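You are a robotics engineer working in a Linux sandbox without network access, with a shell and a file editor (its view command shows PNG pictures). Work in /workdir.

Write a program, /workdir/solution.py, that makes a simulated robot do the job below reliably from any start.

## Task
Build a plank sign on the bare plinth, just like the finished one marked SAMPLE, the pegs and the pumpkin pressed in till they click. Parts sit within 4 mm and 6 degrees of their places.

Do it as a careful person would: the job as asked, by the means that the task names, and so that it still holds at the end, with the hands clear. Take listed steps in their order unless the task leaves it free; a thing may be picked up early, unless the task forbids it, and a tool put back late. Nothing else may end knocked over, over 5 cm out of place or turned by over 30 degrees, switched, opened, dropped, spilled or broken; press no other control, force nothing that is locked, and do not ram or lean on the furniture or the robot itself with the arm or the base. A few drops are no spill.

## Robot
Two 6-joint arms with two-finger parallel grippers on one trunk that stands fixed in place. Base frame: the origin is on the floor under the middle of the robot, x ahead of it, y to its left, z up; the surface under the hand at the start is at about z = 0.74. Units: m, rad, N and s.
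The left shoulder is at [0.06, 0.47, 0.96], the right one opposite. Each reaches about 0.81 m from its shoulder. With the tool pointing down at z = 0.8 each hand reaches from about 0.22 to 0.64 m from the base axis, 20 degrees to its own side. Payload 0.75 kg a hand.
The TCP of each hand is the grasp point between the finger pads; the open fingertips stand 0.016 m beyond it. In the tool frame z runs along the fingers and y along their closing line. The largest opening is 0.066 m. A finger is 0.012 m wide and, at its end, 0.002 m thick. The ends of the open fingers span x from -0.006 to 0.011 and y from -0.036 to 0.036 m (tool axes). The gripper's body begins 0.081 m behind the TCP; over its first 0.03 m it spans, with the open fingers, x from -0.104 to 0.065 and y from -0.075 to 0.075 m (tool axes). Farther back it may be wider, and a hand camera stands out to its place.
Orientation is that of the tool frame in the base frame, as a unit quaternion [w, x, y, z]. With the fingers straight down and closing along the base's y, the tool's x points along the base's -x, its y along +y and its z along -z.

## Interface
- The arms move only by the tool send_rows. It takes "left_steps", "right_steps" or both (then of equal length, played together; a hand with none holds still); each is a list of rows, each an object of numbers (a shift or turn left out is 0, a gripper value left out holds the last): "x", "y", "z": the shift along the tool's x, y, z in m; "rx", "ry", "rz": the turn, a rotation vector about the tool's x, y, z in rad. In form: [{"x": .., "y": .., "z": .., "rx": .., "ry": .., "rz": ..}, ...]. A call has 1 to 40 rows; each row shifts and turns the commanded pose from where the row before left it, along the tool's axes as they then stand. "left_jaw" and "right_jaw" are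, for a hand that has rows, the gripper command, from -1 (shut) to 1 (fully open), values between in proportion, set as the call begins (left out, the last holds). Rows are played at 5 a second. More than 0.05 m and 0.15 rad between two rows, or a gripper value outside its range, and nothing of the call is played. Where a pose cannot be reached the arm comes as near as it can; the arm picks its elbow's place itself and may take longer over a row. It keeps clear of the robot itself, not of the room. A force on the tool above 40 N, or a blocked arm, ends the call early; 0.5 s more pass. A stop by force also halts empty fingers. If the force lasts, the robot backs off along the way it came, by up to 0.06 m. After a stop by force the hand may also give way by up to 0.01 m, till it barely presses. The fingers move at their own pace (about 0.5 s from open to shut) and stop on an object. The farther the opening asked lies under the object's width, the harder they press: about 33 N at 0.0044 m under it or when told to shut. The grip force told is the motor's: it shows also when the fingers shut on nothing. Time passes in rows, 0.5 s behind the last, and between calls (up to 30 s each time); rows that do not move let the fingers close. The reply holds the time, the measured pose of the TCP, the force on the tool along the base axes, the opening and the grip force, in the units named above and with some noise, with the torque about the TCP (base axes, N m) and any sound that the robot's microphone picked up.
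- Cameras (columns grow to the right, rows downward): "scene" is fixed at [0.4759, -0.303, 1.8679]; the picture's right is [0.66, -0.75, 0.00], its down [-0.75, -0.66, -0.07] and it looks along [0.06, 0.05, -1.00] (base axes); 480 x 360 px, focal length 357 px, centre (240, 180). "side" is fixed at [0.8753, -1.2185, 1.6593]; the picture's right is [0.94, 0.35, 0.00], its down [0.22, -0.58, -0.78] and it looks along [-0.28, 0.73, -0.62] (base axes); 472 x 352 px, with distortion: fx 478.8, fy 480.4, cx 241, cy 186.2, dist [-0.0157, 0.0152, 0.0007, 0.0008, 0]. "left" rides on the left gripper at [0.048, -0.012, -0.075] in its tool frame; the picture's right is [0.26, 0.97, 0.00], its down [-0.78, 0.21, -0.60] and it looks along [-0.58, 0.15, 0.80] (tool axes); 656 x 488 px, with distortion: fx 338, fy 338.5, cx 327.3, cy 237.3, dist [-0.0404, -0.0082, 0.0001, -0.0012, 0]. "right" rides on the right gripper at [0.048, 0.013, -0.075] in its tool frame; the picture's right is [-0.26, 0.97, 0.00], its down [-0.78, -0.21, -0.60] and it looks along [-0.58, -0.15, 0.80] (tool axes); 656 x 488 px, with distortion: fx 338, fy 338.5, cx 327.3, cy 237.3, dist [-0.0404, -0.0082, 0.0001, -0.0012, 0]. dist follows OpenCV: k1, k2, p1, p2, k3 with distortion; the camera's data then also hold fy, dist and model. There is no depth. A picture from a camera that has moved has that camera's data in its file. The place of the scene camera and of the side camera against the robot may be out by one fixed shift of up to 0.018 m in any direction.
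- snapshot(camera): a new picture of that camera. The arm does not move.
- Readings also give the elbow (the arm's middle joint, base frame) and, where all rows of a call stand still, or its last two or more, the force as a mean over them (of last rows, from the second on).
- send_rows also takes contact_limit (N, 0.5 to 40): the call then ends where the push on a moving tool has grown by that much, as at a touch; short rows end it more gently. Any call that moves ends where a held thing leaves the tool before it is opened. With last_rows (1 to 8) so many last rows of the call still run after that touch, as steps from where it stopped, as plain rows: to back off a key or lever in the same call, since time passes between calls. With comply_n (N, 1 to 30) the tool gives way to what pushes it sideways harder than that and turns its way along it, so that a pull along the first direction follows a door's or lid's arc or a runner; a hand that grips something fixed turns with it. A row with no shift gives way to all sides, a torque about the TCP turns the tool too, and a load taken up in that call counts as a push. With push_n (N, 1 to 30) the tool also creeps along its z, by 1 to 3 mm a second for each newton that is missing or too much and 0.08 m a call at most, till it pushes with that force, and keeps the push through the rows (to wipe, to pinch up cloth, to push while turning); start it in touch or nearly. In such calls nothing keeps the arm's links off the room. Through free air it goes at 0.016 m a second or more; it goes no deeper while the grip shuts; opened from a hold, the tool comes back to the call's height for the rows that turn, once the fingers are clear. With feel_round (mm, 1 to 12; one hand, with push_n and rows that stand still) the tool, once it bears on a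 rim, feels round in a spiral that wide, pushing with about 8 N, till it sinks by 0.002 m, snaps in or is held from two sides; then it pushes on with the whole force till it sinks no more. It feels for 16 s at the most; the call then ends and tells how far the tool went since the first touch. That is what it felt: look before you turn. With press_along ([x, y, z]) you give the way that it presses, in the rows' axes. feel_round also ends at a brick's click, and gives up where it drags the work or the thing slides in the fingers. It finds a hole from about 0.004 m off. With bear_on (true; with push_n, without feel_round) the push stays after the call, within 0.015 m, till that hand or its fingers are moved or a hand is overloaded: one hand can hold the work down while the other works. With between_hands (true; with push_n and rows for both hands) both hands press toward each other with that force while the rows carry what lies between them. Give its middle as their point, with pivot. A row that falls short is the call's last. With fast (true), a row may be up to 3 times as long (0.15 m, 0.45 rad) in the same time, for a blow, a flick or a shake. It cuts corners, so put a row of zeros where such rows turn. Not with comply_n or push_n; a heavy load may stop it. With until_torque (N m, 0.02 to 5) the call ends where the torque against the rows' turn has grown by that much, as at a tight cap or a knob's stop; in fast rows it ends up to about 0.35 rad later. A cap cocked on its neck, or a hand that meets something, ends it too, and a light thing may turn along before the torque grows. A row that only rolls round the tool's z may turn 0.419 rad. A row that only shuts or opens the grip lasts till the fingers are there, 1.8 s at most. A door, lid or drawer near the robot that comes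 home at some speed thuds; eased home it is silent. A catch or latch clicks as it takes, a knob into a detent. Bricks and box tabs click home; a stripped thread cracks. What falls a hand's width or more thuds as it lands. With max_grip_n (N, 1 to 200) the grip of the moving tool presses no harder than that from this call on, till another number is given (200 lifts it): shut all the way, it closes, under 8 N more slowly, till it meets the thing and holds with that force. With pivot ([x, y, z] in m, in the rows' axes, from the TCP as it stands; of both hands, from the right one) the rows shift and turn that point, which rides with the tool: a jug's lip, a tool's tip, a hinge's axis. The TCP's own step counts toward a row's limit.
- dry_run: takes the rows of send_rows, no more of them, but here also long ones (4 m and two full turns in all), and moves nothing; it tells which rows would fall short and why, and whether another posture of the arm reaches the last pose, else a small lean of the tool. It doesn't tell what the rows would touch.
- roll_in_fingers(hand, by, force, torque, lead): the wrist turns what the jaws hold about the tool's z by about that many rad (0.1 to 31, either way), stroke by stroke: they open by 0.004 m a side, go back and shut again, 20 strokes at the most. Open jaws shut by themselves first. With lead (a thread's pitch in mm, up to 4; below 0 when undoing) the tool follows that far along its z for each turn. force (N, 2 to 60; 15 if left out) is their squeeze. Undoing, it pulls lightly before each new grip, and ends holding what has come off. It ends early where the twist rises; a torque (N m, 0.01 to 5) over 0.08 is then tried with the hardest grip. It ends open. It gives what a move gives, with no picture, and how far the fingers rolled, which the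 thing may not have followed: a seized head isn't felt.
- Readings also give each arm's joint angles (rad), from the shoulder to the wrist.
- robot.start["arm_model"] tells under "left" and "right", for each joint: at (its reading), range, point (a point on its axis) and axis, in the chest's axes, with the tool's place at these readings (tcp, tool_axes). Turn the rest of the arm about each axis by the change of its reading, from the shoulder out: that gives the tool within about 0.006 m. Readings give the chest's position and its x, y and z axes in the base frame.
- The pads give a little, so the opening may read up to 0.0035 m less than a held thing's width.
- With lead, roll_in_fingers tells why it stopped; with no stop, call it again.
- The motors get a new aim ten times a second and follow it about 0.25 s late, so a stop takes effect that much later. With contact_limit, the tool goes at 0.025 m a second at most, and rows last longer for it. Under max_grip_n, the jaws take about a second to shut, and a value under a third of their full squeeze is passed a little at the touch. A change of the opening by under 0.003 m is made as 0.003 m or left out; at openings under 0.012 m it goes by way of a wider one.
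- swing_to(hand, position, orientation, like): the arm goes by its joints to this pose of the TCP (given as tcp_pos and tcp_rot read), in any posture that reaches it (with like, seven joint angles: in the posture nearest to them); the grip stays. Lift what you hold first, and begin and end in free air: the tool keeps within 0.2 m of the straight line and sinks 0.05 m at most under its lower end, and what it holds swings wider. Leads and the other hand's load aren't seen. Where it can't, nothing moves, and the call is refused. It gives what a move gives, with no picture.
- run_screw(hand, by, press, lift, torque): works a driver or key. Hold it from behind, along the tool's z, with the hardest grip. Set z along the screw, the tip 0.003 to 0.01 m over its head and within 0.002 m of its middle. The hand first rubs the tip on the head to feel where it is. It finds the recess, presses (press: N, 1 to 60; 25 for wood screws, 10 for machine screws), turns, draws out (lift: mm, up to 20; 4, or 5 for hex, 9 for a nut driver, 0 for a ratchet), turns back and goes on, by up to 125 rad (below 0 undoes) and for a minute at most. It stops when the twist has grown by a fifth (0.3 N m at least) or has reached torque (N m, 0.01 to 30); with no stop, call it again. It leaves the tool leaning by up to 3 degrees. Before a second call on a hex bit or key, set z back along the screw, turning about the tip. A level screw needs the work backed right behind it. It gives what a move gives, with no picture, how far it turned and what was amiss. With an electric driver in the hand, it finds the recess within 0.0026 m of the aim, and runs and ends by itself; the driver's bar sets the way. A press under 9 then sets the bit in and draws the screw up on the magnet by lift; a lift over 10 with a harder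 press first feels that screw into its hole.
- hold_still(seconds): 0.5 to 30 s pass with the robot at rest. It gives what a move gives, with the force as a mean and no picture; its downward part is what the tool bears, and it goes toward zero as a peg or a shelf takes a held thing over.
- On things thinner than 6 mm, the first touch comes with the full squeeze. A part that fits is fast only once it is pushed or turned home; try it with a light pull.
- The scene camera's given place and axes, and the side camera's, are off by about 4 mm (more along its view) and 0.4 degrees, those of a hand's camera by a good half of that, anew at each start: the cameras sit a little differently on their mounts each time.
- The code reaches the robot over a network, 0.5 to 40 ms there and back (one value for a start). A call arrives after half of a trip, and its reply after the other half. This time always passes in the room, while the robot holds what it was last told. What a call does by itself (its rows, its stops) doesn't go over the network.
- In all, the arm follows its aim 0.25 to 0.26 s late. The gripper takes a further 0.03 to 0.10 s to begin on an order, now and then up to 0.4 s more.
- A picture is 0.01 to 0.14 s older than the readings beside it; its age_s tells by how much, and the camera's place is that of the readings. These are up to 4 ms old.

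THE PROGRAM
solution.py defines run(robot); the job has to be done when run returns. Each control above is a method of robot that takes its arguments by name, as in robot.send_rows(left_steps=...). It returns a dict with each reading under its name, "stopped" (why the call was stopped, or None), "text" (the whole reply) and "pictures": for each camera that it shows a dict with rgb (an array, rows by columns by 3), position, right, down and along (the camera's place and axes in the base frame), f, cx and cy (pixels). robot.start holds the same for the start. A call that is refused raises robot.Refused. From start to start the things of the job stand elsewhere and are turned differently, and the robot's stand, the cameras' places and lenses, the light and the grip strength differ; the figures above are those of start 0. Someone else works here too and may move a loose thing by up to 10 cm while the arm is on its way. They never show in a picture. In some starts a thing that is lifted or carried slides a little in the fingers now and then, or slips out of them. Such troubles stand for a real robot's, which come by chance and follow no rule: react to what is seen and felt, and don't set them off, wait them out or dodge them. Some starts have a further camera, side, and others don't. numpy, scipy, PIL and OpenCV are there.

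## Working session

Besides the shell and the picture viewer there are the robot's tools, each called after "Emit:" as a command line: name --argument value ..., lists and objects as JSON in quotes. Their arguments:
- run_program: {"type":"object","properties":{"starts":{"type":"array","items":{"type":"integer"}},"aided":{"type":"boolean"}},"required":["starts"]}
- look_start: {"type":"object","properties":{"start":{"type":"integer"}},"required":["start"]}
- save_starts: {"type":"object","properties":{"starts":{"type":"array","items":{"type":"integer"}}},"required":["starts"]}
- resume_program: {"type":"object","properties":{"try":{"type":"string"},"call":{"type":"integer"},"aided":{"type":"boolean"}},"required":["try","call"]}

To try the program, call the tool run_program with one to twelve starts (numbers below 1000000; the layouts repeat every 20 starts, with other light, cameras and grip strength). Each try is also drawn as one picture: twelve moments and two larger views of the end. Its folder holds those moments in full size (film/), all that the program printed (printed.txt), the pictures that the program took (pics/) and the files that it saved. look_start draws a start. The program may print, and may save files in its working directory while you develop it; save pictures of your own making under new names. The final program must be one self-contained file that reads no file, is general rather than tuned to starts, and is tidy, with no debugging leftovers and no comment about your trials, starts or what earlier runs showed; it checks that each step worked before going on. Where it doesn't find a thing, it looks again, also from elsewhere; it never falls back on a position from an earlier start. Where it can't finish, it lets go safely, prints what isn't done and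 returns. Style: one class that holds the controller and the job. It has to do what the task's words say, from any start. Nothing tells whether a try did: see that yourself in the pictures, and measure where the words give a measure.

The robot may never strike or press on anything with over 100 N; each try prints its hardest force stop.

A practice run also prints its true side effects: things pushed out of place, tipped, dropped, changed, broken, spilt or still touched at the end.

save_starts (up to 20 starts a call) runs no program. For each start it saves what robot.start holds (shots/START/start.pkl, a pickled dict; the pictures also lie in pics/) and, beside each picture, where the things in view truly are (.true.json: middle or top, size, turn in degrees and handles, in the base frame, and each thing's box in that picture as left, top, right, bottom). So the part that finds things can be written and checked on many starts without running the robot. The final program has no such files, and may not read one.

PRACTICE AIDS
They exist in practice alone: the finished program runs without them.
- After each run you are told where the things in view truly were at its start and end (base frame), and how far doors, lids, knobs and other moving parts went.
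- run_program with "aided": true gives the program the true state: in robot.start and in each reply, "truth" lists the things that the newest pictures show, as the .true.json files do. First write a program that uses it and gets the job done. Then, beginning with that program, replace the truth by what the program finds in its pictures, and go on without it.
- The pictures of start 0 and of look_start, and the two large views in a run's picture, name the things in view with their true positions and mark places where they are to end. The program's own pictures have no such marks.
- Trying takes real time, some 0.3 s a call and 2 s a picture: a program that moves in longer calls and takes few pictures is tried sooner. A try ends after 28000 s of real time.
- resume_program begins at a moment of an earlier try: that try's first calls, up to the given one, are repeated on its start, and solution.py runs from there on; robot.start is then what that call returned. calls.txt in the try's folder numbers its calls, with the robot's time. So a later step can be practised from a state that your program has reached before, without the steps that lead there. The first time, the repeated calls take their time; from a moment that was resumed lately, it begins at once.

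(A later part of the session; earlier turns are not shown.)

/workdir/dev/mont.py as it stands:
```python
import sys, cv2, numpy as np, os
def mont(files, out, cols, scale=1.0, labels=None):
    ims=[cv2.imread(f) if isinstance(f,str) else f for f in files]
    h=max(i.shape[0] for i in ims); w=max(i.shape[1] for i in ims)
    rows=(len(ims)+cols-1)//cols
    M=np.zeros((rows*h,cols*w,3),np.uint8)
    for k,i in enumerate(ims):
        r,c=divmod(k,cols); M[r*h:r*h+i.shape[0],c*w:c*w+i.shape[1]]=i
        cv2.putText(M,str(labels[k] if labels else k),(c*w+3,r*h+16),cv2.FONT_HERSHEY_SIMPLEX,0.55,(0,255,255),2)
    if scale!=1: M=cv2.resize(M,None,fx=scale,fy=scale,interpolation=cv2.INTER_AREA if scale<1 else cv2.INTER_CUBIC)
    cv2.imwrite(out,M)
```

```bash
cd /workdir && cat src/e_seeing.py src/f_moving.py; cat dev/t.py
```

```text
    # ------------------------------------------------------------ seeing

    def snap(self, camera):
        return self.view_of(camera, self.robot.snapshot(camera=camera)["pictures"][camera])

    def view_of(self, camera, picture):
        view = Record(camera=camera, lens=picture, rgb=np.float32(picture["rgb"]), edges={}, tint=None)
        if camera in HANDS:
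            arm = self.arms[camera]
            self.note(camera, camera_pose(picture) @ inv(arm.camera))
            view.q, view.width = arm.q, arm.width
        return view

    def outline(self, view, things, spacing=5):
        """Points on the things' visible edges, and how the unknowns move them in the picture."""
        lens, (C, moves_eye), blinds, columns = view.lens, self.eye(view), self.blinds(view), []
        for owner, thing in enumerate(things):
            T, moves_thing = self.locate(thing)
            M = inv(C) @ T
            points, steps, edge, slop = contour(thing.form, inv(M)[:3, 3])
            pixels = project(lens, move(M, points))
            along = project(lens, move(M, points + steps)) - pixels
            length = np.linalg.norm(along, axis=1) * in_picture(lens, move(M, points))
            run = np.cumsum(length)
            keep = np.flatnonzero(run // spacing > (run - length) // spacing)
            keep = keep[~hidden(C[:3, 3], move(T, points[keep]), blinds)] if len(keep) else keep
            if len(keep):
                near = move(M, points[keep])
                flow = np.stack([project(lens, near + 1e-5 * axis) - pixels[keep] for axis in (X, Y, Z)], -1) * 1e5
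                rows = np.concatenate([flow, np.cross(near[:, None], flow)], -1)
                columns.append((pixels[keep], unit(along[keep])[:, ::-1] * (1, -1),
                                rows @ (adjoint(inv(C)) @ (moves_thing - moves_eye)),
                                slop[keep] * lens["f"] / near[:, 2],
                                np.bincount(edge[keep])[edge[keep]], np.full(len(keep), owner)))
        if not columns:
            return None
        pixels, normals, flow, slop, fellows, owner = map(np.concatenate, zip(*columns))
        return Record(pixels=pixels, normals=normals, flow=flow, slop=slop, owner=owner,
                      across=np.einsum("ni,nij->nj", normals, flow),
                      weight=1 / ((0.35 ** 2 + slop ** 2) * np.maximum(1, fellows * spacing / 18)))

    def snap_to_edges(self, view, marks):
        """The likely change of the unknowns that lays an outline on the picture's edges."""
        some = self.rng.permutation(len(marks.pixels))[:250]
        values, vectors = np.linalg.eigh(self.cov)
        root = vectors * np.sqrt(np.maximum(values, 0))
        _, sizes, ways = np.linalg.svd(marks.across[some] @ root / np.sqrt(len(some)), full_matrices=False)
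        if sizes[0] < 1.2:
            return np.zeros(len(self.cov))
        ways = root @ ways[sizes > 0.6].T
        flow, sizes = marks.flow[some] @ ways, sizes[sizes > 0.6]
        slant = np.round(np.arctan2(*marks.normals[some].T[::-1]) / np.pi * 8).astype(int) % 8
        best, spread = np.zeros(len(sizes)), np.ones(len(sizes))
        for blur in (6, 2) if sizes[0] > 6 else (2,):
            strength = self.edge_strength(view, blur)

            def score(guesses):
                at = np.round(marks.pixels[some] + np.einsum("nij,mj->mni", flow, guesses)).astype(int)
                at = np.clip(at, 0, np.subtract(strength.shape[1::-1], 1))
                return strength[at[..., 1], at[..., 0], slant].mean(1) * np.exp(-0.01 * (guesses ** 2).sum(1))

            best = climb(score, best, spread, self.rng, 3000 if blur == 6 else 1000)[0]
            spread = np.minimum(1, 4 / sizes)
        return ways @ best

    @staticmethod
    def edge_strength(view, blur):
        if not view.edges:
            view.edges[0] = edge_maps(view.rgb)
        if blur not in view.edges:
            smooth = cv2.GaussianBlur(view.edges[0], (0, 0), blur)
            view.edges[blur] = smooth - cv2.blur(smooth, (8 * blur + 1,) * 2)
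        return view.edges[blur]

    def fit(self, view, things, search=True):
        """Updates the estimate by one picture; for each thing, its points and the share that fit."""
        before, marks = self.memory(), self.outline(view, things)
        if marks is None or len(marks.pixels) < 8:
            return np.zeros(len(things), int), np.zeros(len(things))
        identity = np.eye(len(self.cov))
        change = self.snap_to_edges(view, marks) if search else np.zeros(len(identity))
        for reach in (5, 3, 2):
            self.recall(before, change)
            marks = self.outline(view, things) or marks
            offsets, power = find_edges(view.rgb, marks.pixels, marks.normals, reach + 1)
            offsets = offsets + (marks.across @ change)[:, None]
            scale, each = (reach / 3 + marks.slop)[:, None], np.arange(len(power))
            for _ in range(4):
                miss = offsets - (marks.across @ change)[:, None]
                nearness = 1 / (1 + (miss / scale) ** 2)
                chosen = each, (np.sqrt(power) * nearness).argmax(1)
                weight = marks.weight * (power[chosen] > 0) * nearness[chosen] ** 2
                gain = (marks.across.T * weight) @ marks.across @ self.cov
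                change = self.cov @ np.linalg.solve(identity + gain, marks.across.T @ (weight * offsets[chosen]))
        self.recall(before, change)
        self.cov -= self.cov @ np.linalg.solve(identity + gain, gain)
        self.cov = (self.cov + self.cov.T) / 2
        fitting = (power[chosen] > 0) & (np.abs(miss[chosen]) < 0.9 + 1.2 * marks.slop)
        count = np.bincount(marks.owner, minlength=len(things))
        return count, np.bincount(marks.owner, fitting, len(things)) / np.maximum(count, 1)

    def tint_of(self, view):
        """The picture's tints against the table's."""
        if view.tint is None:
            tint = tints(view.rgb)
            spots = self.free_spots(view, 0.015)
            if len(spots) < 30:
                spots = self.free_spots(view, 0.004)
            seen = sample(tint, project(view.lens, move(inv(self.eye(view)[0]), spots)))
            view.tint = tint - np.median(seen[seen[:, 0] <= np.percentile(seen[:, 0], 60)], 0)
        return view.tint

    def free_spots(self, view, pitch):
        """Points of the table that the picture shows, as far as known things tell."""
        C = self.eye(view)[0]
        spots = np.array(list(itertools.product(np.arange(0.2, 0.95, pitch), np.arange(-0.76, 0.7, pitch), [TABLE])))
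        spots = spots[in_picture(view.lens, move(inv(C), spots))]
        return spots[~hidden(C[:3, 3], spots, self.blinds(view))]

    def candidates(self, view, parts, spots, count):
        """Likely (score, x, y, yaw) of a thing that rests like this, by its colours alone."""
        C, groups = inv(self.eye(view)[0]), probes(parts, self.rng)
        maps = {colour: likeness(self.tint_of(view), COLOURS[colour]) for colour, _, _ in groups}

        def score(guesses):
            turned = np.exp(1j * guesses[:, 2:])
            total = 0
            for colour, points, weights in groups:
                at = turned * (points[:, 0] + 1j * points[:, 1]) + guesses[:, :1] + 1j * guesses[:, 1:2]
                at = np.stack([at.real, at.imag, np.broadcast_to(TABLE + points[:, 2], at.shape)], -1)
                total = total + sample(maps[colour], project(view.lens, move(C, at))) @ weights
            return total

        colour, points, _ = groups[0]
        size = np.ptp(points, axis=0).max()
        around = spots[:, None] + (0, 0, points[:, 2].mean()) + 0.12 * size * np.array([0 * X, X, Y, -X, -Y])
        spots = spots[sample(maps[colour], project(view.lens, move(C, around))).mean(1) > 0.15][:, :2]
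        if not len(spots):
            return []
        guesses = np.c_[np.repeat(spots, 24, 0), np.tile(np.arange(24) * np.pi / 12, len(spots))]
        marks, found = np.concatenate([score(part) for part in np.array_split(guesses, 1 + len(guesses) // 5000)]), []
        for _ in range(count):
            start = guesses[marks.argmax()]
            best, mark = climb(score, start, (0.006, 0.006, 0.12), self.rng, 300, 3)
            found.append((mark, *best))
            apart = np.hypot(*(guesses[:, :2] - start[:2]).T) > max(0.03, 0.2 * size)
            marks[~apart & (np.abs(wrap(guesses[:, 2] - start[2])) < 0.7)] = -9
        return sorted(found, reverse=True)

    def family(self, thing):
        return [thing] + [other for other in self.things if other.known and other.parent is thing]

    def find(self, view, thing, spots=None):
        """Searches a picture for a thing that rests on the table, with all it carries."""
        family = self.family(thing)
        places = [np.eye(4)] + [other.value for other in family[1:]]
        thing.known = False
        spots = self.free_spots(view, 0.008) if spots is None else spots
        options = []
        for rest in rests(thing.form):
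            parts = [(member.form, rest @ T, member.colour) for member, T in zip(family, places)]
            options += [(mark, flat(x, y, yaw) @ rest) for mark, x, y, yaw in self.candidates(view, parts, spots, 5)]
        before, tried = self.memory(), []
        for mark, T in sorted(options, key=lambda option: -option[0])[:8]:
            if mark > 0.25:
                self.put(thing, T, (0.009, 0.009, 0.0002, 0.001, 0.001, 0.05))
                count, share = self.fit(view, family)
                tried.append((mark + count @ share / max(count.sum(), 25), self.where(thing)))
                self.recall(before)
        self.tried = tried
        mark, T = max(tried, key=lambda option: option[0], default=(0, None))
        if mark < 1.15:
            thing.known = False
            return False
        self.put(thing, T, (0.05, 0.05, 0.0002, 0.001, 0.001, 0.2))
        self.fit(view, family, search=False)
        self.doubt(thing, NUDGE / 4, shift(T[:3, 3]))
        return True

    def try_fit(self, view, things, spread=None):
        """Keeps a fit only if it is good: True, False, or None if too little is in sight."""
        before = self.memory()
        if spread is not None:
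            self.doubt(things[0], spread, shift(self.where(things[0])[:3, 3]))
        count, share = self.fit(view, things)
        if count.sum() >= 14 and count @ share / count.sum() > GOOD_FIT:
            return True
        self.recall(before)
        return False if count.sum() >= 25 else None

    def study(self, view):
        """Updates the estimate by a picture and notes, for each thing in sight, whether it fits."""
        apart = [thing for thing in self.present() if thing.form.pieces or thing.parent in HANDS]
        rigid = self.present(but=apart + [self.sample])
        before = self.memory()
        count, share = self.fit(view, rigid)
        strays = []
        for thing, points, part in zip(rigid, count, share):
            thing.fits = True if points >= 14 and part > GOOD_FIT else None
            members = [among(other, self.family(thing)) for other in rigid]
            if points and part < GOOD_FIT or count[members] @ share[members] < GOOD_FIT * count[members].sum():
                strays.append(thing)
        if strays:
            self.recall(before)
            good = [thing for thing in rigid if not among(thing, strays) and not among(thing.parent, strays)]
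            if not self.try_fit(view, good):
                for thing in good:
                    thing.fits = None
        for thing in sorted(strays, key=lambda stray: stray.parent is not None):
            if thing.parent is None:
                thing.fits = self.try_fit(view, [other for other in rigid if among(other, self.family(thing))], NUDGE)
            else:
                thing.fits = self.try_fit(view, [thing], PLAY)
        for thing in apart:
            thing.fits = self.try_fit(view, [thing])
        return view

    def spots_near(self, thing, radius):
        steps = np.arange(-radius, radius + 1e-6, 0.006)
        return np.array(list(itertools.product(steps, steps, [TABLE]))) + self.where(thing)[:3, 3] * (1, 1, 0)

    def knob_options(self, view, thing, spots):
        """How a peg or the pumpkin may rest at these spots, by colour: (score, pose), best first."""
        options = [(mark, flat(x, y, yaw) @ rest) for rest in rests(thing.form)
                   for mark, x, y, yaw in self.candidates(view, [(thing.form, rest, None)], spots, 3)]
        return sorted((option for option in options if option[0] > 0.2), key=lambda option: -option[0])

    def fit_knob(self, views, thing, spots):
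        """Settles on the guess at a peg or the pumpkin that fits all the views best."""
        before, tried = self.memory(), []
        options = [option for view in views for option in self.knob_options(view, thing, spots)[:4]]
        for _, T in options:
            self.put(thing, T, TUMBLE)
            for view in views + views:
                self.doubt(thing, TUMBLE / 6, shift(self.where(thing)[:3, 3]))
                self.fit(view, [thing])
            count, share = np.hstack([self.fit(view, [thing], search=False) for view in views])
            colours = np.mean([self.colour_match(view, thing) for view in views])
            if count.sum() >= 25 and count @ share / count.sum() > GOOD_FIT and colours > 0.3:
                tried.append((count @ share / count.sum() + colours, self.memory()))
            self.recall(before)
        self.tried = [mark for mark, _ in tried]
        if tried:
            self.recall(max(tried, key=lambda option: option[0])[1])
        return bool(tried)

    def colour_match(self, view, thing):
        """How well the middle of a thing's bodies shows the colours they should have."""
        M, marks = inv(self.eye(view)[0]) @ self.where(thing), []
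        for body in thing.form.solids:
            middle = body.points.mean(0)
            points = move(M, middle + 0.5 * (body.points - middle))
            tint = sample(self.tint_of(view), project(view.lens, points))
            marks.append(likeness(tint, COLOURS[thing.colour or body.colour]).mean())
        return np.average(marks, weights=[2, 2, 1][:len(marks)])

    def read_groove(self, view, post):
        """Turns the estimate of a standing post to the quarter whose groove fits; whether that was clear."""
        upright, votes = post.value, np.zeros(4)
        for quarter in range(4):
            post.value = upright @ turn(quarter * np.pi / 2 * Z)
            marks = self.outline(view, [post], spacing=3)
            if marks is not None:
                offsets, power = find_edges(view.rgb, marks.pixels, marks.normals, 2.5)
                votes[quarter] = (2 * ((power > 0) & (np.abs(offsets) < 1)).any(1) - 1) @ marks.weight
        post.value = upright
        self.rename(post, turn(votes.argmax() * np.pi / 2 * Z))
        return votes.max() - np.sort(votes)[-2] > 70

    def rename(self, thing, symmetry):
        """Swaps a thing's pose for one in which it looks much the same."""
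        thing.value, A = thing.value @ symmetry, adjoint(inv(symmetry))
        self.cov[thing.slot] = A @ self.cov[thing.slot]
        self.cov[:, thing.slot] = self.cov[:, thing.slot] @ A.T

    # ------------------------------------------------------------ moving

    def solve(self, hand, T):
        """The joint readings that bring the tool truly to T (one pose or many)."""
        arm = self.arms[hand]
        return angles(inv(arm.base.value) @ np.asarray(T) @ inv(arm.slack.value)) - arm.offsets.value

    def take_in(self, reply):
        self.reading = {**self.reading, **reply}
        for hand, arm in self.arms.items():
            self.note(hand, self.read_tool(hand))
            arm.width = max(self.reading[hand + "_width"], 0.0)

    def send(self, hand, aims, jaw=None):
        """Plays joint aims as rows."""
        arm = self.arms[hand]
        extra = {} if jaw is None else {hand + "_jaw": float(np.clip(2 * jaw / OPENING - 1, -1, 1))}
        for first in range(0, len(aims), 40):
            poses = [links(aim)[6] for aim in [arm.aim] + aims[first:first + 40]]
            rows = [dict(zip(("x", "y", "z", "rx", "ry", "rz"), untwist(inv(A) @ B).tolist()))
                    for A, B in zip(poses, poses[1:])]
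            reply = self.robot.send_rows(**{hand + "_steps": rows}, **extra)
            self.take_in(reply)
            arm.aim = aims[first:first + 40][-1]
            if reply["stopped"]:
                arm.aim, arm.anchored = arm.q, False
                raise RuntimeError(f"the {hand} arm was stopped: {reply['stopped']}")

    def follow(self, hand, path, pace=1.0, free=True):
        """Moves through joint postures, each joint's aim leading it by its friction."""
        arm, joints = self.arms[hand], np.arange(6)
        aims, last, way = [arm.aim], arm.q, np.full(6, -1)
        for q in spaced([arm.q] + list(path), pace):
            moving = np.abs(q - last) > 0.0012
            way, last = np.where(moving, q > last, way), np.where(moving, q, last)
            aim = np.where(moving, q + (friction(q) + arm.lags)[way, joints], aims[-1])
            aims += spaced([aims[-1], aim], 1.2)
        self.send(hand, aims[1:] + aims[-1:])
        if free:
            for joint in joints[way >= 0]:
                arm.lags[way[joint], joint] += 0.6 * np.clip(last - arm.q, -0.02, 0.02)[joint]

    def steer(self, hand, poses, step=0.012, free=True):
        """Moves the tool along straight lines through true poses."""
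        line, T = [], self.tool(hand)
        for U in poses:
            size = np.abs(untwist(inv(T) @ U)) / ([step] * 3 + [6 * step] * 3)
            count = int(size.max()) + 1
            line, T = line + [between(T, U, (k + 1) / count) for k in range(count)], U
        path = self.solve(hand, line)
        if (path < LOWEST - 0.09).any() or (path > HIGHEST + 0.09).any():
            raise RuntimeError(f"a line is out of the {hand} arm's reach")
        self.follow(hand, path, free=free)

    def settle(self, hand, T, point=(0, 0, 0), within=0.001, tries=5):
        """Corrects the tool's pose till a point that rides with it is in place; the miss."""
        for attempt in range(tries + 1):
            miss = move(T, point) - move(self.tool(hand), point)
            turned = np.linalg.norm(untwist(inv(T) @ self.tool(hand))[3:])
            if attempt == tries or np.linalg.norm(miss * (1, 1, 0.6)) < within and turned < 0.02:
                return miss
            frames = self.frames(hand)
            J = adjoint(shift(-move(frames[6], point))) @ screws(frames)
            error = np.r_[miss, untwist(T @ inv(frames[6]))[3:]]
            self.follow(hand, [self.arms[hand].q + fewest_joints(J, error)])

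    def jaws(self, hand, width):
        self.send(hand, [self.arms[hand].aim] * 2, jaw=width)

    def anchor(self, hand):
        """Tells the robot the pose it is to hold, so that later rows start from a known one."""
        arm = self.arms[hand]
        T, m = arm.shoulder @ links(arm.aim)[6], arm.sense
        x, y, z, w = Rotation.from_matrix(T[:3, :3]).as_quat().tolist()
        like = np.insert(arm.aim * (m, 1, 1, m, 1, m), 2, 0).tolist()
        self.take_in(self.robot.swing_to(hand=hand, position=T[:3, 3].tolist(), orientation=[w, x, y, z], like=like))
        arm.anchored = True

    # ------------------------------------------------------------ keeping clear

    def obstacles(self, but=(), arm=None):
        """The planes of the room, the things that no hand holds, and an arm with its load."""
        placed = self.placed([thing for thing in self.present(but) if thing.parent not in HANDS or thing.parent == arm])
        return planes_of([(ROOM, np.eye(4))] + placed + (self.limbs(arm) if arm else []))

    def room(self, hand, q, planes, width=None, load=None, finger_planes=None):
        """The least spare distance of an arm at q, and of its load (shape, pose in the tool)."""
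        limbs = self.limbs(hand, q, width)
        near = planes if finger_planes is None else finger_planes
        gaps = [gap(*limb, near) - 0.002 for limb in limbs[:2]]
        gaps += [gap(*limbs[2], planes) - 0.007, gap(*limbs[3], planes) - 0.012]
        return min(gaps + ([gap(load[0], limbs[2][1] @ load[1], near)] if load else []))

    def route(self, hand, goal, planes):
        """Postures that lead an arm to a goal well clear of all else, or None."""
        arm = self.arms[hand]
        load = arm.held and (arm.held.form, arm.held.value)
        ends = [(self.tool(hand, q)[:3, 3], self.room(hand, q, planes, load=load)) for q in (arm.q, goal)]

        def clear(path):
            postures = spaced(path, 0.5)
            for q in (postures[k] for k in self.rng.permutation(len(postures))):
                at = self.tool(hand, q)[:3, 3]
                need = min([0.022] + [spare + 0.2 * np.linalg.norm(at - end) - 0.002 for end, spare in ends])
                if self.room(hand, q, planes, load=load) < need:
                    return False
            return True

        def raised(q, by):
            return np.maximum(q - (0, by, 0, 0, 0, 0), LOWEST)

        ways = [[raised(arm.q, a)] * (a > 0) + [raised(goal, b)] * (b > 0)
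                for a, b in sorted(itertools.product((0, 0.12, 0.25, 0.45), repeat=2), key=sum)]
        ways += [[raised(arm.q, a), self.resting(hand), raised(goal, b)] for a, b in ((0, 0), (0.2, 0.2), (0.4, 0.4))]
        ways += [[np.clip(raised(q, 0.25) + self.rng.normal(0, 0.25, 6), LOWEST, HIGHEST) for q in (arm.q, goal)]
                 for _ in range(60)]
        return next((way + [goal] for way in ways if clear([arm.q] + way + [goal])), None)

    def travel(self, hand, goal):
        """Goes through free air to a posture; the other arm makes way if it has to."""
        other, arm = OTHER[hand], self.arms[hand]
        self.make_way(hand, [goal])
        path = self.route(hand, goal, self.obstacles(arm=other))
        if path is None and self.arms[other].held is None and not self.at_rest(other):
            self.rest(other)
            path = self.route(hand, goal, self.obstacles(arm=other))
        if path is None:
            raise RuntimeError(f"no clear way for the {hand} arm")
        self.follow(hand, path, pace=0.8 if arm.held else 1.0)

    def make_way(self, hand, postures):
        """Sends the other arm to rest if it is near any of these postures."""
        other, held = OTHER[hand], self.arms[hand].held
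        planes = planes_of(self.limbs(other))
        near = min(self.room(hand, q, planes, load=held and (held.form, held.value)) for q in postures) < 0.02
        if near and self.arms[other].held is None and not self.at_rest(other):
            self.rest(other)

    def resting(self, hand):
        side = np.sign(self.arms[hand].shoulder[1, 3])
        return angles(pointing((0.2, 0.12 * side, 0.15), 0.55 * side))

    def at_rest(self, hand):
        return np.abs(self.arms[hand].q - self.resting(hand)).max() < 0.1

    def rest(self, hand):
        if not self.at_rest(hand):
            path = self.route(hand, self.resting(hand), self.obstacles(arm=OTHER[hand]))
            if path is None:
                raise RuntimeError(f"no clear way to rest for the {hand} arm")
            self.follow(hand, path)
        if not self.arms[hand].anchored:
            self.anchor(hand)

    # ------------------------------------------------------------ choosing views

    def viewpoints(self, hand, target, distances):
        """Postures from which a hand's camera sees a point between its open fingers."""
        arm = self.arms[hand]
        bearing = np.arctan2(*(target - arm.shoulder[:3, 3])[1::-1])
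        ray = arm.camera[:3, :3] @ unit([0, -0.25, 1])
        poses = []
        for heading, tilt, roll in itertools.product(np.arange(-3, 4) * 0.5, (-0.3, 0, 0.3, 0.6, 0.9), (0, -1.2, 1.2, 2.4, -2.4)):
            T = pointing(target, bearing + heading, tilt, roll)
            poses += [T @ shift(-arm.camera[:3, 3] - distance * ray) for distance in distances]
        postures = self.solve(hand, poses)
        return postures[strain(postures) < 1]

    def look(self, hand, things, target, distances=(0.17, 0.23, 0.3), avoid=(), unlike=None):
        """Takes a picture from where it tells most about these things, and studies it.

        The arm keeps off the postures that the other one is about to take, and off
        the line of sight of an earlier view.
        """
        arm, other = self.arms[hand], OTHER[hand]
        if arm.width < OPENING - 0.004:
            self.jaws(hand, OPENING)
        planes = self.obstacles(arm=other if self.arms[other].held else None)
        planes = np.vstack([planes] + [grown(planes_of(self.limbs(other, q, OPENING)), 0.012) for q in avoid])
        postures, options = self.viewpoints(hand, target, distances), []
        for q in [arm.q] + list(postures[self.rng.permutation(len(postures))]):
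            view = Record(camera=hand, lens=self.lenses[hand], q=q, width=OPENING)
            sight = unit(target - self.eye(view)[0][:3, 3])
            if unlike is not None and sight @ unit(target - self.eye(unlike)[0][:3, 3]) > 0.85:
                continue
            marks = self.outline(view, things, spacing=10) if self.room(hand, q, planes) > 0.018 else None
            if marks is not None:
                gain = np.eye(len(self.cov)) + (marks.across.T * marks.weight) @ marks.across @ self.cov
                effort = 0.7 * np.abs(q - arm.q).max() + 0.5 * (q is not arm.q)
                options.append((np.linalg.slogdet(gain)[1] + 2 * np.log(len(marks.pixels)) - effort, q))
            if len(options) >= 70:
                break
        if not options:
            return None
        q = max(options, key=lambda option: option[0])[1]
        if q is not arm.q:
            self.travel(hand, q)
        return self.study(self.snap(hand))

import sys,json,glob,pickle,time,os
sys.path.insert(0,'/workdir/dev')
src=''.join(open(f).read() for f in sorted(glob.glob('/workdir/src/[a-y]_*.py')))
open('/workdir/dev/sol.py','w').write(src)
from sol import *
from lay import things as truth
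from mont import mont
np.set_printoptions(precision=3,suppress=True,linewidth=200)
def load(f):
    p=json.load(open(f[:-4]+'.json')); p['rgb']=cv2.imread(f)[...,::-1].copy(); return p
def draw(b,view,things=None,sc=1,crop=None):
    im=cv2.resize(np.uint8(view.rgb)[...,::-1].copy(),None,fx=sc,fy=sc,interpolation=cv2.INTER_CUBIC)
    m=b.outline(view,things or b.present(),spacing=4 if sc>1 else 6)
    if m is not None:
        o,p=find_edges(view.rgb,m.pixels,m.normals,3); ok=((p>0)&(abs(o)<(.9+1.2*m.slop)[:,None])).any(1)
        for u,k in zip(m.pixels,ok): cv2.circle(im,tuple(((u+.5)*sc).astype(int)),1,(0,255,0) if k else (0,0,255),-1)
    return im
```

```bash
cd /workdir && cat dev/lay.py dev/t2.py dev/t3.py dev/t4.py dev/mont.py; cat solution.py | head -70; ls runs; cat shots/3/pics/000_scene.true.json | head -c 2500
```

```text
import json,numpy as np,cv2,sys
def things(start):
    T={}
    for c in('scene','left','right','side'):
        try: L=json.load(open(f'shots/{start}/pics/000_{c}.true.json'))['things']
        except FileNotFoundError: continue
        for t in L: T[(t['name'],tuple(t['centre']))]=t
    return list(T.values())
if __name__=='__main__':
    ims=[]
    S=270
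    for s in range(20):
        im=np.full((int(.85*S),int(1.35*S),3),255,np.uint8)
        px=lambda p:(int((.62-p[1])*S),int((.95-p[0])*S))
        for y in(.47,-.47):
            for r in(.56,.72): cv2.circle(im,px((.06,y)),int(r*S),(200,200,200),1)
        cv2.line(im,px((.2,1)),px((.2,-1)),(0,0,0),1)
        for t in things(s):
            n=t['name']; c=np.array(t['centre'][:2]); a=np.radians(t['yaw']); R=np.array([[np.cos(a),-np.sin(a)],[np.sin(a),np.cos(a)]])
            sz={'bare sign plinth':(.27,.1,(0,0,200)),'post and peg rack':(.2,.16,(0,150,200)),'plank rack':(.21,.24,(0,150,200)),'sign cap rail':(.25,.032,(200,0,0)),'grooved post':(.026,.026,(0,0,0))}.get(n)
            if n.endswith(' plank'): sz=(.19,.008,(0,150,0))
            if 'sample' in n.lower(): sz=(.27,.1,(100,100,100))
            if sz:
                P=np.array([px(c+R@[i*sz[0]/2,j*sz[1]/2]) for i,j in((1,1),(1,-1),(-1,-1),(-1,1))]); cv2.polylines(im,[P],True,sz[2],1,cv2.LINE_AA)
                if 'plinth' in n:
                    for k in(-1,1): cv2.circle(im,px(c+R@[k*.1,.022]),3,(0,0,200),-1)
            elif 'pumpkin' in n and t['centre'][2]<.78 and c[0]<.73: cv2.circle(im,px(c),5,(0,100,255) if 'orange' in n else (200,0,200),-1)
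        cv2.putText(im,str(s),(3,14),0,.5,(0,0,0)); cv2.rectangle(im,(0,0),im.shape[1::-1],(0,0,0)); ims.append(im)
    cv2.imwrite('dev/a.png',np.vstack([np.hstack(ims[i:i+4]) for i in range(0,20,4)]))
    print([t['name'] for t in things(0)])
from t1 import *
ims=[]
for s,st,rep,pic in starts():
    b=SignBuilder(Record(start=st)); b.reading=rep
    for h in HANDS: b.note(h,b.read_tool(h))
    v=b.view_of('scene',pic); print('start',s)
    TR=truth(s%20)
    for name,th in(('sample',b.sample),('post and',b.post_rack),('plank rack',b.plank_rack),('bare',b.plinth),('rail',b.rail)):
        t0=time.time(); ok=b.find(v,th); T=b.where(th)
        tr=[(*t['centre'][:2],t['yaw']) for t in TR if name in t['name'].lower()]
        print('  %-11s'%name,ok,'%.1fs'%(time.time()-t0),'%.3f %.3f %4.0f'%(*T[:2,3],np.degrees(yaw_of(T))),tr,' '.join('%.2f/%.0f'%(m,np.degrees(yaw_of(T))) for m,T in sorted(b.tried,key=lambda o:-o[0])[:4]))
    ims.append(draw(b,v))
mont(ims[:6],'dev/a.png',3)
from t import *
run=sys.argv[1]; s=int(run.split('start')[1]); D=pickle.load(open(f'runs/{run}/log.pkl','rb'))
b=SignBuilder(Record(start=D['start'])); ims=[]; k=0; TR=truth(s%20); done=False
for e in D['log']:
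    b.reading=e['reply']
    for h in HANDS: b.note(h,b.read_tool(h)); b.arms[h].width=e['reply'][h+'_width']
    for c,pic in (e['pics'] or {}).items():
        if c=='scene' and not done:
            v=b.view_of(c,pic); sv=v; done=True
            for th in(b.sample,b.post_rack,b.plank_rack,b.plinth,b.rail): b.find(v,th)
        elif c in HANDS and done:
            k+=1
            if k%int(sys.argv[2]): continue
            v=b.view_of(c,pic); t0=time.time(); G=b.present(); C0=b.eye(c)[0]; b.study(v); m=b.memory(); n,sh=b.fit(v,G,False); b.recall(m); d=untwist(inv(C0)@b.eye(c)[0])
            print(e['n'],c[0],'%.1fs'%(time.time()-t0),'d %.1fmm %.1fdeg'%(np.linalg.norm(d[:3])*1e3,np.degrees(np.linalg.norm(d[3:]))),' '.join('%s:%d/%.2f%s'%(t.name[:2]+t.name[-1],a,x,{True:'',False:'!',None:'?'}[t.fits]) for t,a,x in zip(G,n,sh) if a and (x<.9 or not t.fits)),[b.read_groove(v,p).round().astype(int).tolist() for p in b.posts if p.fits])
            ims.append(draw(b,v))
for th,name in((b.plinth,'bare'),(b.rail,'rail'),(b.post_rack,'post and'),(b.plank_rack,'plank rack')):
    T=b.where(th); print(name,T[:3,3],round(np.degrees(yaw_of(T)),1),[(t['centre'],t['yaw']) for t in TR if name in t['name']])
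for h in HANDS: print(h,b.arms[h].offsets.value,untwist(inv(b.arms[h].shoulder)@b.arms[h].base.value),untwist(inv(b.arms[h].camera)@b.arms[h].mount.value))
mont(ims[::max(1,len(ims)//6)][:6],'dev/a.png',3,.85)
pickle.dump((b.memory(),),open('dev/mem.pkl','wb')) if 0 else None
from t import *
run=sys.argv[1]; s=int(run.split('start')[1]); D=pickle.load(open(f'runs/{run}/log.pkl','rb'))
b=SignBuilder(Record(start=D['start'])); ims=[]; V={}; k=0; TR=truth(s%20)
pic=([e['pics']['scene'] for e in D['log'][:8] if e['pics'] and 'scene' in e['pics']]+[D['start']['pictures']['scene']])[0]
if pic is not D['start']['pictures']['scene']:
    b.reading=[e for e in D['log'] if e['pics'] and 'scene' in e['pics']][0]['reply']
    for h in HANDS: b.note(h,b.read_tool(h))
sv=b.view_of('scene',pic); print([b.find(sv,th) for th in(b.sample,b.post_rack,b.plank_rack,b.plinth,b.rail)]); sp=b.free_spots(sv,.006)
for rnd in(0,1):
  if rnd:
    for th in b.pegs+[b.pumpkin]:
        sp2=np.array([p for p in sp if all(np.linalg.norm(p[:2]-b.where(o)[:2,3])>.035 for o in b.pegs if o.known) and p[0]<.8])
        ok=b.find_knob(sv,th,sp2); T=b.where(th); print(th.name,ok,T[:3,3],T[:3,2],[float(round(m,2)) for m,_ in b.tried])
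  for e in D['log']:
    b.reading=e['reply']
    for h in HANDS: b.note(h,b.read_tool(h)); b.arms[h].width=e['reply'][h+'_width']
    for c,pic in (e['pics'] or {}).items():
        if c in HANDS:
            k+=1
            if k%int(sys.argv[2]): continue
            v=b.study(b.view_of(c,pic))
            if rnd:
                for th in b.pegs+[b.pumpkin]:
                    if th.fits is None: continue
                    T=b.where(th); pc=move(inv(b.eye(c)[0]),T[:3,3]); u=project(pic,pc); m=b.memory(); n,sh=b.fit(v,[th],False); b.recall(m)
                    V.setdefault(th.name,[]).append((v,th,b.memory(),b.arms[c].q,b.arms[c].width,pc[2]))
                    0 and print(e['n'],th.name,th.fits,n,sh,'d %.2f'%pc[2],T[:3,3],T[:3,2])
                    r=int(.06*338/pc[2]); sc=140/r; im=draw(b,v,[th],sc); cr=cv2.getRectSubPix(im,(280,280),tuple(u*sc)); ims.append((pc[2],cr))
print([(t['centre']) for t in TR if 'pumpkin' in t['name']])
mont([i for _,i in sorted(ims,key=lambda o:o[0])[:10]],'dev/a.png',5)

import sol
from scipy.optimize import minimize
for name,x0,rest in(('peg',[.0157,.0115,.034,.55],(.007,'cream')),('pumpkin',[.0225,.017,.017,.55],(.011,'orange'))):
    vs=sorted(V[name],key=lambda o:o[-1])[:3]
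    def cost(x,show=False):
        sol.LOBE=x[3]; f=knob(*x[:3],*rest); tot=[]
        for v,th,m,q,w,d in vs:
            b.recall(m); b.arms[v.camera].q=q; b.arms[v.camera].width=w; b.lenses[v.camera]=v.lens; th.form=f; b.doubt(th,[.0007]*3+[.03]*3,b.where(th)); b.fit(v,[th],False)
            k=b.outline(v.camera,[th],spacing=2); o,p=find_edges(v.rgb,k.pixels,k.normals,5); r=np.where(p>0,abs(o),5).min(1)*d/338*1e3; tot.append(np.mean(np.minimum(r,1.5)**2))
        return np.mean(tot)
    x=np.array(x0); c=cost(x); print(name,c)
    for it in range(3):
        for j,st in enumerate((.0004,.0004,.0007,.05)):
            for sg in(1,-1):
                y=x.copy(); y[j]+=sg*st; cy=cost(y)
                if cy<c: x,c=y,cy; break
    print(x*1e3,c)
import sys, cv2, numpy as np, os
def mont(files, out, cols, scale=1.0, labels=None):
    ims=[cv2.imread(f) if isinstance(f,str) else f for f in files]
    h=max(i.shape[0] for i in ims); w=max(i.shape[1] for i in ims)
    rows=(len(ims)+cols-1)//cols
    M=np.zeros((rows*h,cols*w,3),np.uint8)
    for k,i in enumerate(ims):
        r,c=divmod(k,cols); M[r*h:r*h+i.shape[0],c*w:c*w+i.shape[1]]=i
        cv2.putText(M,str(labels[k] if labels else k),(c*w+3,r*h+16),cv2.FONT_HERSHEY_SIMPLEX,0.55,(0,255,255),2)
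    if scale!=1: M=cv2.resize(M,None,fx=scale,fy=scale,interpolation=cv2.INTER_AREA if scale<1 else cv2.INTER_CUBIC)
    cv2.imwrite(out,M)
import time, pickle
import numpy as np, cv2
from scipy.spatial.transform import Rotation as Rot

def rotv(v): return cv2.Rodrigues(np.asarray(v,float))[0]
def logr(R): return Rot.from_matrix(R).as_rotvec()
def rx(a): c,s=np.cos(a),np.sin(a); return np.array([[1,0,0],[0,c,-s],[0,s,c]])
def ry(a): c,s=np.cos(a),np.sin(a); return np.array([[c,0,s],[0,1,0],[-s,0,c]])
def rz(a): c,s=np.cos(a),np.sin(a); return np.array([[c,-s,0],[s,c,0],[0,0,1]])
def pose(R=None,p=(0,0,0)):
    T=np.eye(4); T[:3,3]=p
    if R is not None: T[:3,:3]=R
    return T
def inv(T): return pose(T[:3,:3].T,-T[:3,:3].T@T[:3,3])
def unit(v): v=np.asarray(v,float); return v/np.linalg.norm(v)
def wrap(a): return (a+np.pi)%(2*np.pi)-np.pi
DOWN=np.diag([-1.,1,-1])
TOOL=ry(np.pi/2)@rz(0)
class Arm:
    def __init__(s,model,chest):
        P=np.array(model['point']); ax=np.array(model['axis'])
        s.sh=P[1]+chest
        s.m=np.sign(ax[0][2]); s.sign=np.array([s.m,1,1,s.m,1,s.m])
        s.l1=np.hypot(.3,.06); s.l2=.3; s.l3=np.linalg.norm(np.array(model['tcp'])-P[5])
        s.off=np.arctan2(.06,.3)
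        s.lim=np.array(model['range'])[[0,1,3,4,5,6]]
    def canon(s,q7): return np.array(q7)[[0,1,3,4,5,6]]*s.sign
    def fk(s,q):
        R=rz(q[0]); e=s.sh+R@ry(q[1]+s.off)@[0,0,s.l1]
        R=R@ry(q[1]+q[2]-np.pi/2); w=e+R[:,0]*s.l2
        R=R@rx(q[3])@ry(q[4])@rx(q[5])
        return pose(R@TOOL,w+R[:,0]*s.l3)
    def ik(s,T,near=None):
        w=T[:3,3]-T[:3,2]*s.l3-s.sh; d=np.linalg.norm(w)
        if d>s.l1+s.l2-1e-4: return None
        q0=np.arctan2(w[1],w[0]); r=np.hypot(w[0],w[1])
        bend=np.arccos((d*d-s.l1**2-s.l2**2)/(2*s.l1*s.l2))
        a=np.arctan2(r,w[2])-np.arctan2(s.l2*np.sin(bend),s.l1+s.l2*np.cos(bend))
        q1=a-s.off; q2=bend+s.off
        M=(rz(q0)@ry(q1+q2-np.pi/2)).T@T[:3,:3]@TOOL.T
        q4=np.arccos(np.clip(M[0,0],-1,1)); q3=np.arctan2(M[1,0],-M[2,0]); q5=np.arctan2(M[0,1],M[0,2])
        return np.array([q0,q1,q2,q3,q4,q5])
class X:
    def __init__(s,robot):
        s.r=robot; st=robot.start; s.last=st; s.log=[]
        s.arm={h:Arm(st['arm_model'][h],np.array(st['chest position'])) for h in('left','right')}
        s.cmd={h:s.read(h) for h in s.arm}
        s.n=0
    def read(s,h):
        w,x,y,z=s.last[h+'_tcp_rot']; return pose(Rot.from_quat([x,y,z,w]).as_matrix(),s.last[h+'_tcp_pos'])
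    def q(s,h): return s.arm[h].canon(s.last[h+'_joint angles'])
    def call(s,name,**k):
        r=getattr(s.r,name)(**k); s.n+=1
        if 'left_tcp_pos' in r or 'right_tcp_pos' in r: s.last={**s.last,**r}
        s.log.append(dict(name=name,n=s.n,args={a:b for a,b in k.items() if not a.endswith('steps')},cmd={h:T.copy() for h,T in s.cmd.items()},
            reply={a:b for a,b in s.last.items() if a not in('pictures','arm_model')},pics=r.get('pictures'),truth=r.get('truth')))
        if r.get('stopped'): print('STOP',s.n,r['stopped'])
        return r
    def rows(s,h,path):
        out=[]; T=s.cmd[h]
        for U in path:
            D=inv(T)@U; v=logr(D[:3,:3]); T=U
            out.append(dict(zip(('x','y','z','rx','ry','rz'),map(float,(*D[:3,3],*v)))))
        s.cmd[h]=T
        return out
    def line(s,h,T,v=0.03,w=0.12,still=1,jaw=None,**k):
        A=s.cmd[h]; r=logr(A[:3,:3].T@T[:3,:3]); d=T[:3,3]-A[:3,3]
        n=int(max(1,np.ceil(np.linalg.norm(d)/v),np.ceil(np.linalg.norm(r)/w)))
        path=[pose(A[:3,:3]@rotv(r*i/n),A[:3,3]+d*i/n) for i in range(1,n+1)]+[T]*still
        return s.play(h,path,jaw,**k)
002_start1
003_start0
004_start0
005_start0
006_start7
006_start8
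007_start4
008_start20
008_start21
008_start22
008_start23
008_start24
008_start25
008_start26
008_start27
008_start28
008_start29
{"time_s": 0.0, "things": [{"name": "bare sign plinth", "centre": [0.693, -0.223, 0.753], "size": [0.27, 0.1, 0.026], "yaw": -130.0, "tilt": 0, "foot_top_z": [0.74, 0.766], "box": [302, 125, 348, 219]}, {"name": "grooved post", "centre": [0.435, -0.421, 0.856], "size": [0.026, 0.026, 0.203], "yaw": -157.0, "tilt": 0, "foot_top_z": [0.754, 0.957], "box": [302, 268, 327, 291]}, {"name": "grooved post", "centre": [0.47, -0.504, 0.856], "size": [0.026, 0.026, 0.203], "yaw": -67.0, "tilt": 0, "foot_top_z": [0.754, 0.957], "box": [335, 285, 365, 307]}, {"name": "green plank", "centre": [0.503, 0.124, 0.764], "size": [0.19, 0.008, 0.036], "yaw": -85.0, "tilt": 0, "foot_top_z": [0.746, 0.782], "box": [168, 103, 218, 150]}, {"name": "orange plank", "centre": [0.606, 0.133, 0.764], "size": [0.19, 0.008, 0.036], "yaw": -85.0, "tilt": 0, "foot_top_z": [0.746, 0.782], "box": [194, 80, 242, 126]}, {"name": "white plank", "centre": [0.399, 0.115, 0.764], "size": [0.19, 0.008, 0.036], "yaw": -85.0, "tilt": 0, "foot_top_z": [0.746, 0.782], "box": [151, 137, 192, 176]}, {"name": "red plank", "centre": [0.554, 0.128, 0.764], "size": [0.19, 0.008, 0.036], "yaw": -85.0, "tilt": 0, "foot_top_z": [0.746, 0.782], "box": [181, 91, 230, 138]}, {"name": "yellow plank", "centre": [0.451, 0.12, 0.764], "size": [0.19, 0.008, 0.036], "yaw": -85.0, "tilt": 0, "foot_top_z": [0.746, 0.782], "box": [155, 115, 205, 163]}, {"name": "sign cap rail", "centre": [0.498, -0.184, 0.748], "size": [0.25, 0.032, 0.016], "yaw": -95.0, "tilt": 0, "foot_top_z": [0.74, 0.756], "box": [233, 168, 297, 245]}, {"name": "cream pumpkin peg", "centre": [0.366, -0.045, 0.754], "size": [0.031, 0.031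, 0.062], "yaw": 124.0, "tilt": 84, "foot_top_z": [0.729, 0.779], "box": [189, 189, 200, 210]}, {"name": "cream pumpkin peg", "centre": [0.588, -0.448, 0.754], "size": [0.031, 0.031, 0.062], "yaw": -8.0, "tilt": 84, "foot_top_z": [0.73, 0.778], "box": [350, 244, 364, 264]}, {"name": "orange wooden pumpkin", "centre": [0.416, -0.266, 0.762], "size": [0.045, 0.045, 0.062], "yaw": -62.0, "tilt": 84, "foot_top_z": [0.727, 0.796], "box": [255, 235, 271, 258]}, {"name": "plank rack", "centre": [0.503, 0.124, 0.746], "size": [0.21, 0.24, 0.013], "yaw": -85.0, "tilt": 0, "foot_top_z": [0.74, 0.753], "box": [147, 80, 248, 181]}, {"name": "post and peg rack", "centre": [0.406, -0.482, 0.758], "size": [0.2, 0.16, 0.036], "yaw": -67.0, "tilt": 0, "foot_top_z": [0.74, 0.776], "box": [268, 265, 365, 358]}]}
```

Emit:
look_start --start 3

```text
time_s: 0.0
left_tcp_pos: [0.3372, 0.1071, 1.0135]
left_tcp_rot: [-0.004, 0.001, 1.0, 0.005]
left_force: [-0.3, 0.8, -0.5]
left_wrist_torque: [0.02, 0.01, 0.03]
left_width: 0.0659
left_gripper_force: 0.1
left_joint angles: [0.918, 0.354, 0.0, 1.243, 0.002, 1.56, 0.916]
left_elbow: [0.1571, 0.3431, 1.221]
right_tcp_pos: [0.3622, -0.2094, 1.0451]
right_tcp_rot: [-0.004, -0.002, 1.0, -0.003]
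right_force: [-0.3, -1.1, -1.2]
right_wrist_torque: [0.0, 0.02, -0.01]
right_width: 0.0659
right_gripper_force: 0.1
right_joint angles: [0.712, 0.141, 0.0, 1.443, 0.0, 1.569, 0.707]
right_elbow: [0.137, -0.4039, 1.249]
chest position: [0.0001, -0.0001, 0.9599]
chest axes: [[1.0, 0.0, 0.0], [0.0, 1.0, 0.0], [0.0, 0.0, 1.0]]
pictures: runs/009_start3/pics/000_scene.png, runs/009_start3/pics/000_right.png, runs/009_start3/pics/000_left.png, runs/009_start3/pics/000_side.png
```

View /workdir/runs/009_start3/pics/000_side.png

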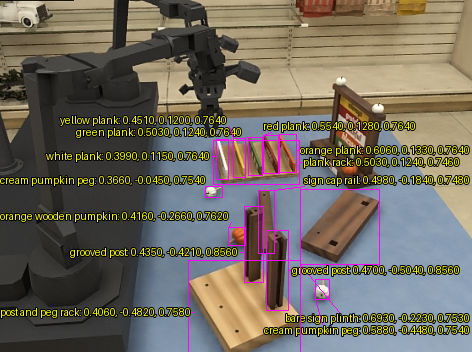

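```bash
cd /workdir && python dev/lay.py; sed -n 70,120p solution.py
```

```text
['bare sign plinth', 'grooved post', 'grooved post', 'green plank', 'orange plank', 'white plank', 'red plank', 'yellow plank', 'sign cap rail', 'cream pumpkin peg', 'cream pumpkin peg', 'orange wooden pumpkin', 'plank rack', 'post and peg rack']
        return s.play(h,path,jaw,**k)
    def play(s,h,path,jaw=None,**k):
        if jaw is not None: k[h+'_jaw']=jaw
        for i in range(0,len(path),40):
            r=s.call('send_rows',**{h+'_steps':s.rows(h,path[i:i+40])},**k)
        return r
    def joint(s,h,T,still=1,jaw=None):
        a=s.arm[h]; q0=a.ik(s.cmd[h]); q1=a.ik(T) if np.shape(T)==(4,4) else np.array(T)
        assert q1 is not None, 'unreachable'
        n=2
        while True:
            path=[a.fk(q0+(q1-q0)*i/n) for i in range(n+1)]
            if all(np.linalg.norm(A[:3,3]-B[:3,3])<.04 and np.linalg.norm(logr(A[:3,:3].T@B[:3,:3]))<.14 for A,B in zip(path,path[1:])): break
            n+=1
        return s.play(h,path[1:]+[path[-1]]*still,jaw)
    def snap(s,c): return s.call('snapshot',camera=c)['pictures'][c]
    def cam_in_tool(s,h):
        p=s.r.start['pictures'][h]; w,x,y,z=s.r.start[h+'_tcp_rot']
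        T=pose(Rot.from_quat([x,y,z,w]).as_matrix(),s.r.start[h+'_tcp_pos'])
        return inv(T)@pose(np.array([p['right'],p['down'],p['along']]).T,p['position'])
    def save(s): pickle.dump(dict(start=s.r.start,log=s.log),open('log.pkl','wb'))
def toolpose(p,az=0,tilt=0,roll=0):
    return pose(rz(az)@ry(-tilt)@DOWN@rz(roll),p)
def run(robot):
    x=X(robot)
    paths={}
    for h,s in(('left',1),('right',-1)):
        a=x.arm[h]; q0=a.ik(x.cmd[h]); q1=a.ik(toolpose((0.2,s*.65,1.1),s*.9))
        paths[h+'_steps']=x.rows(h,[a.fk(q0+(q1-q0)*i/18) for i in range(1,19)])
    x.call('send_rows',**paths)
    x.snap('scene'); x.save()
```

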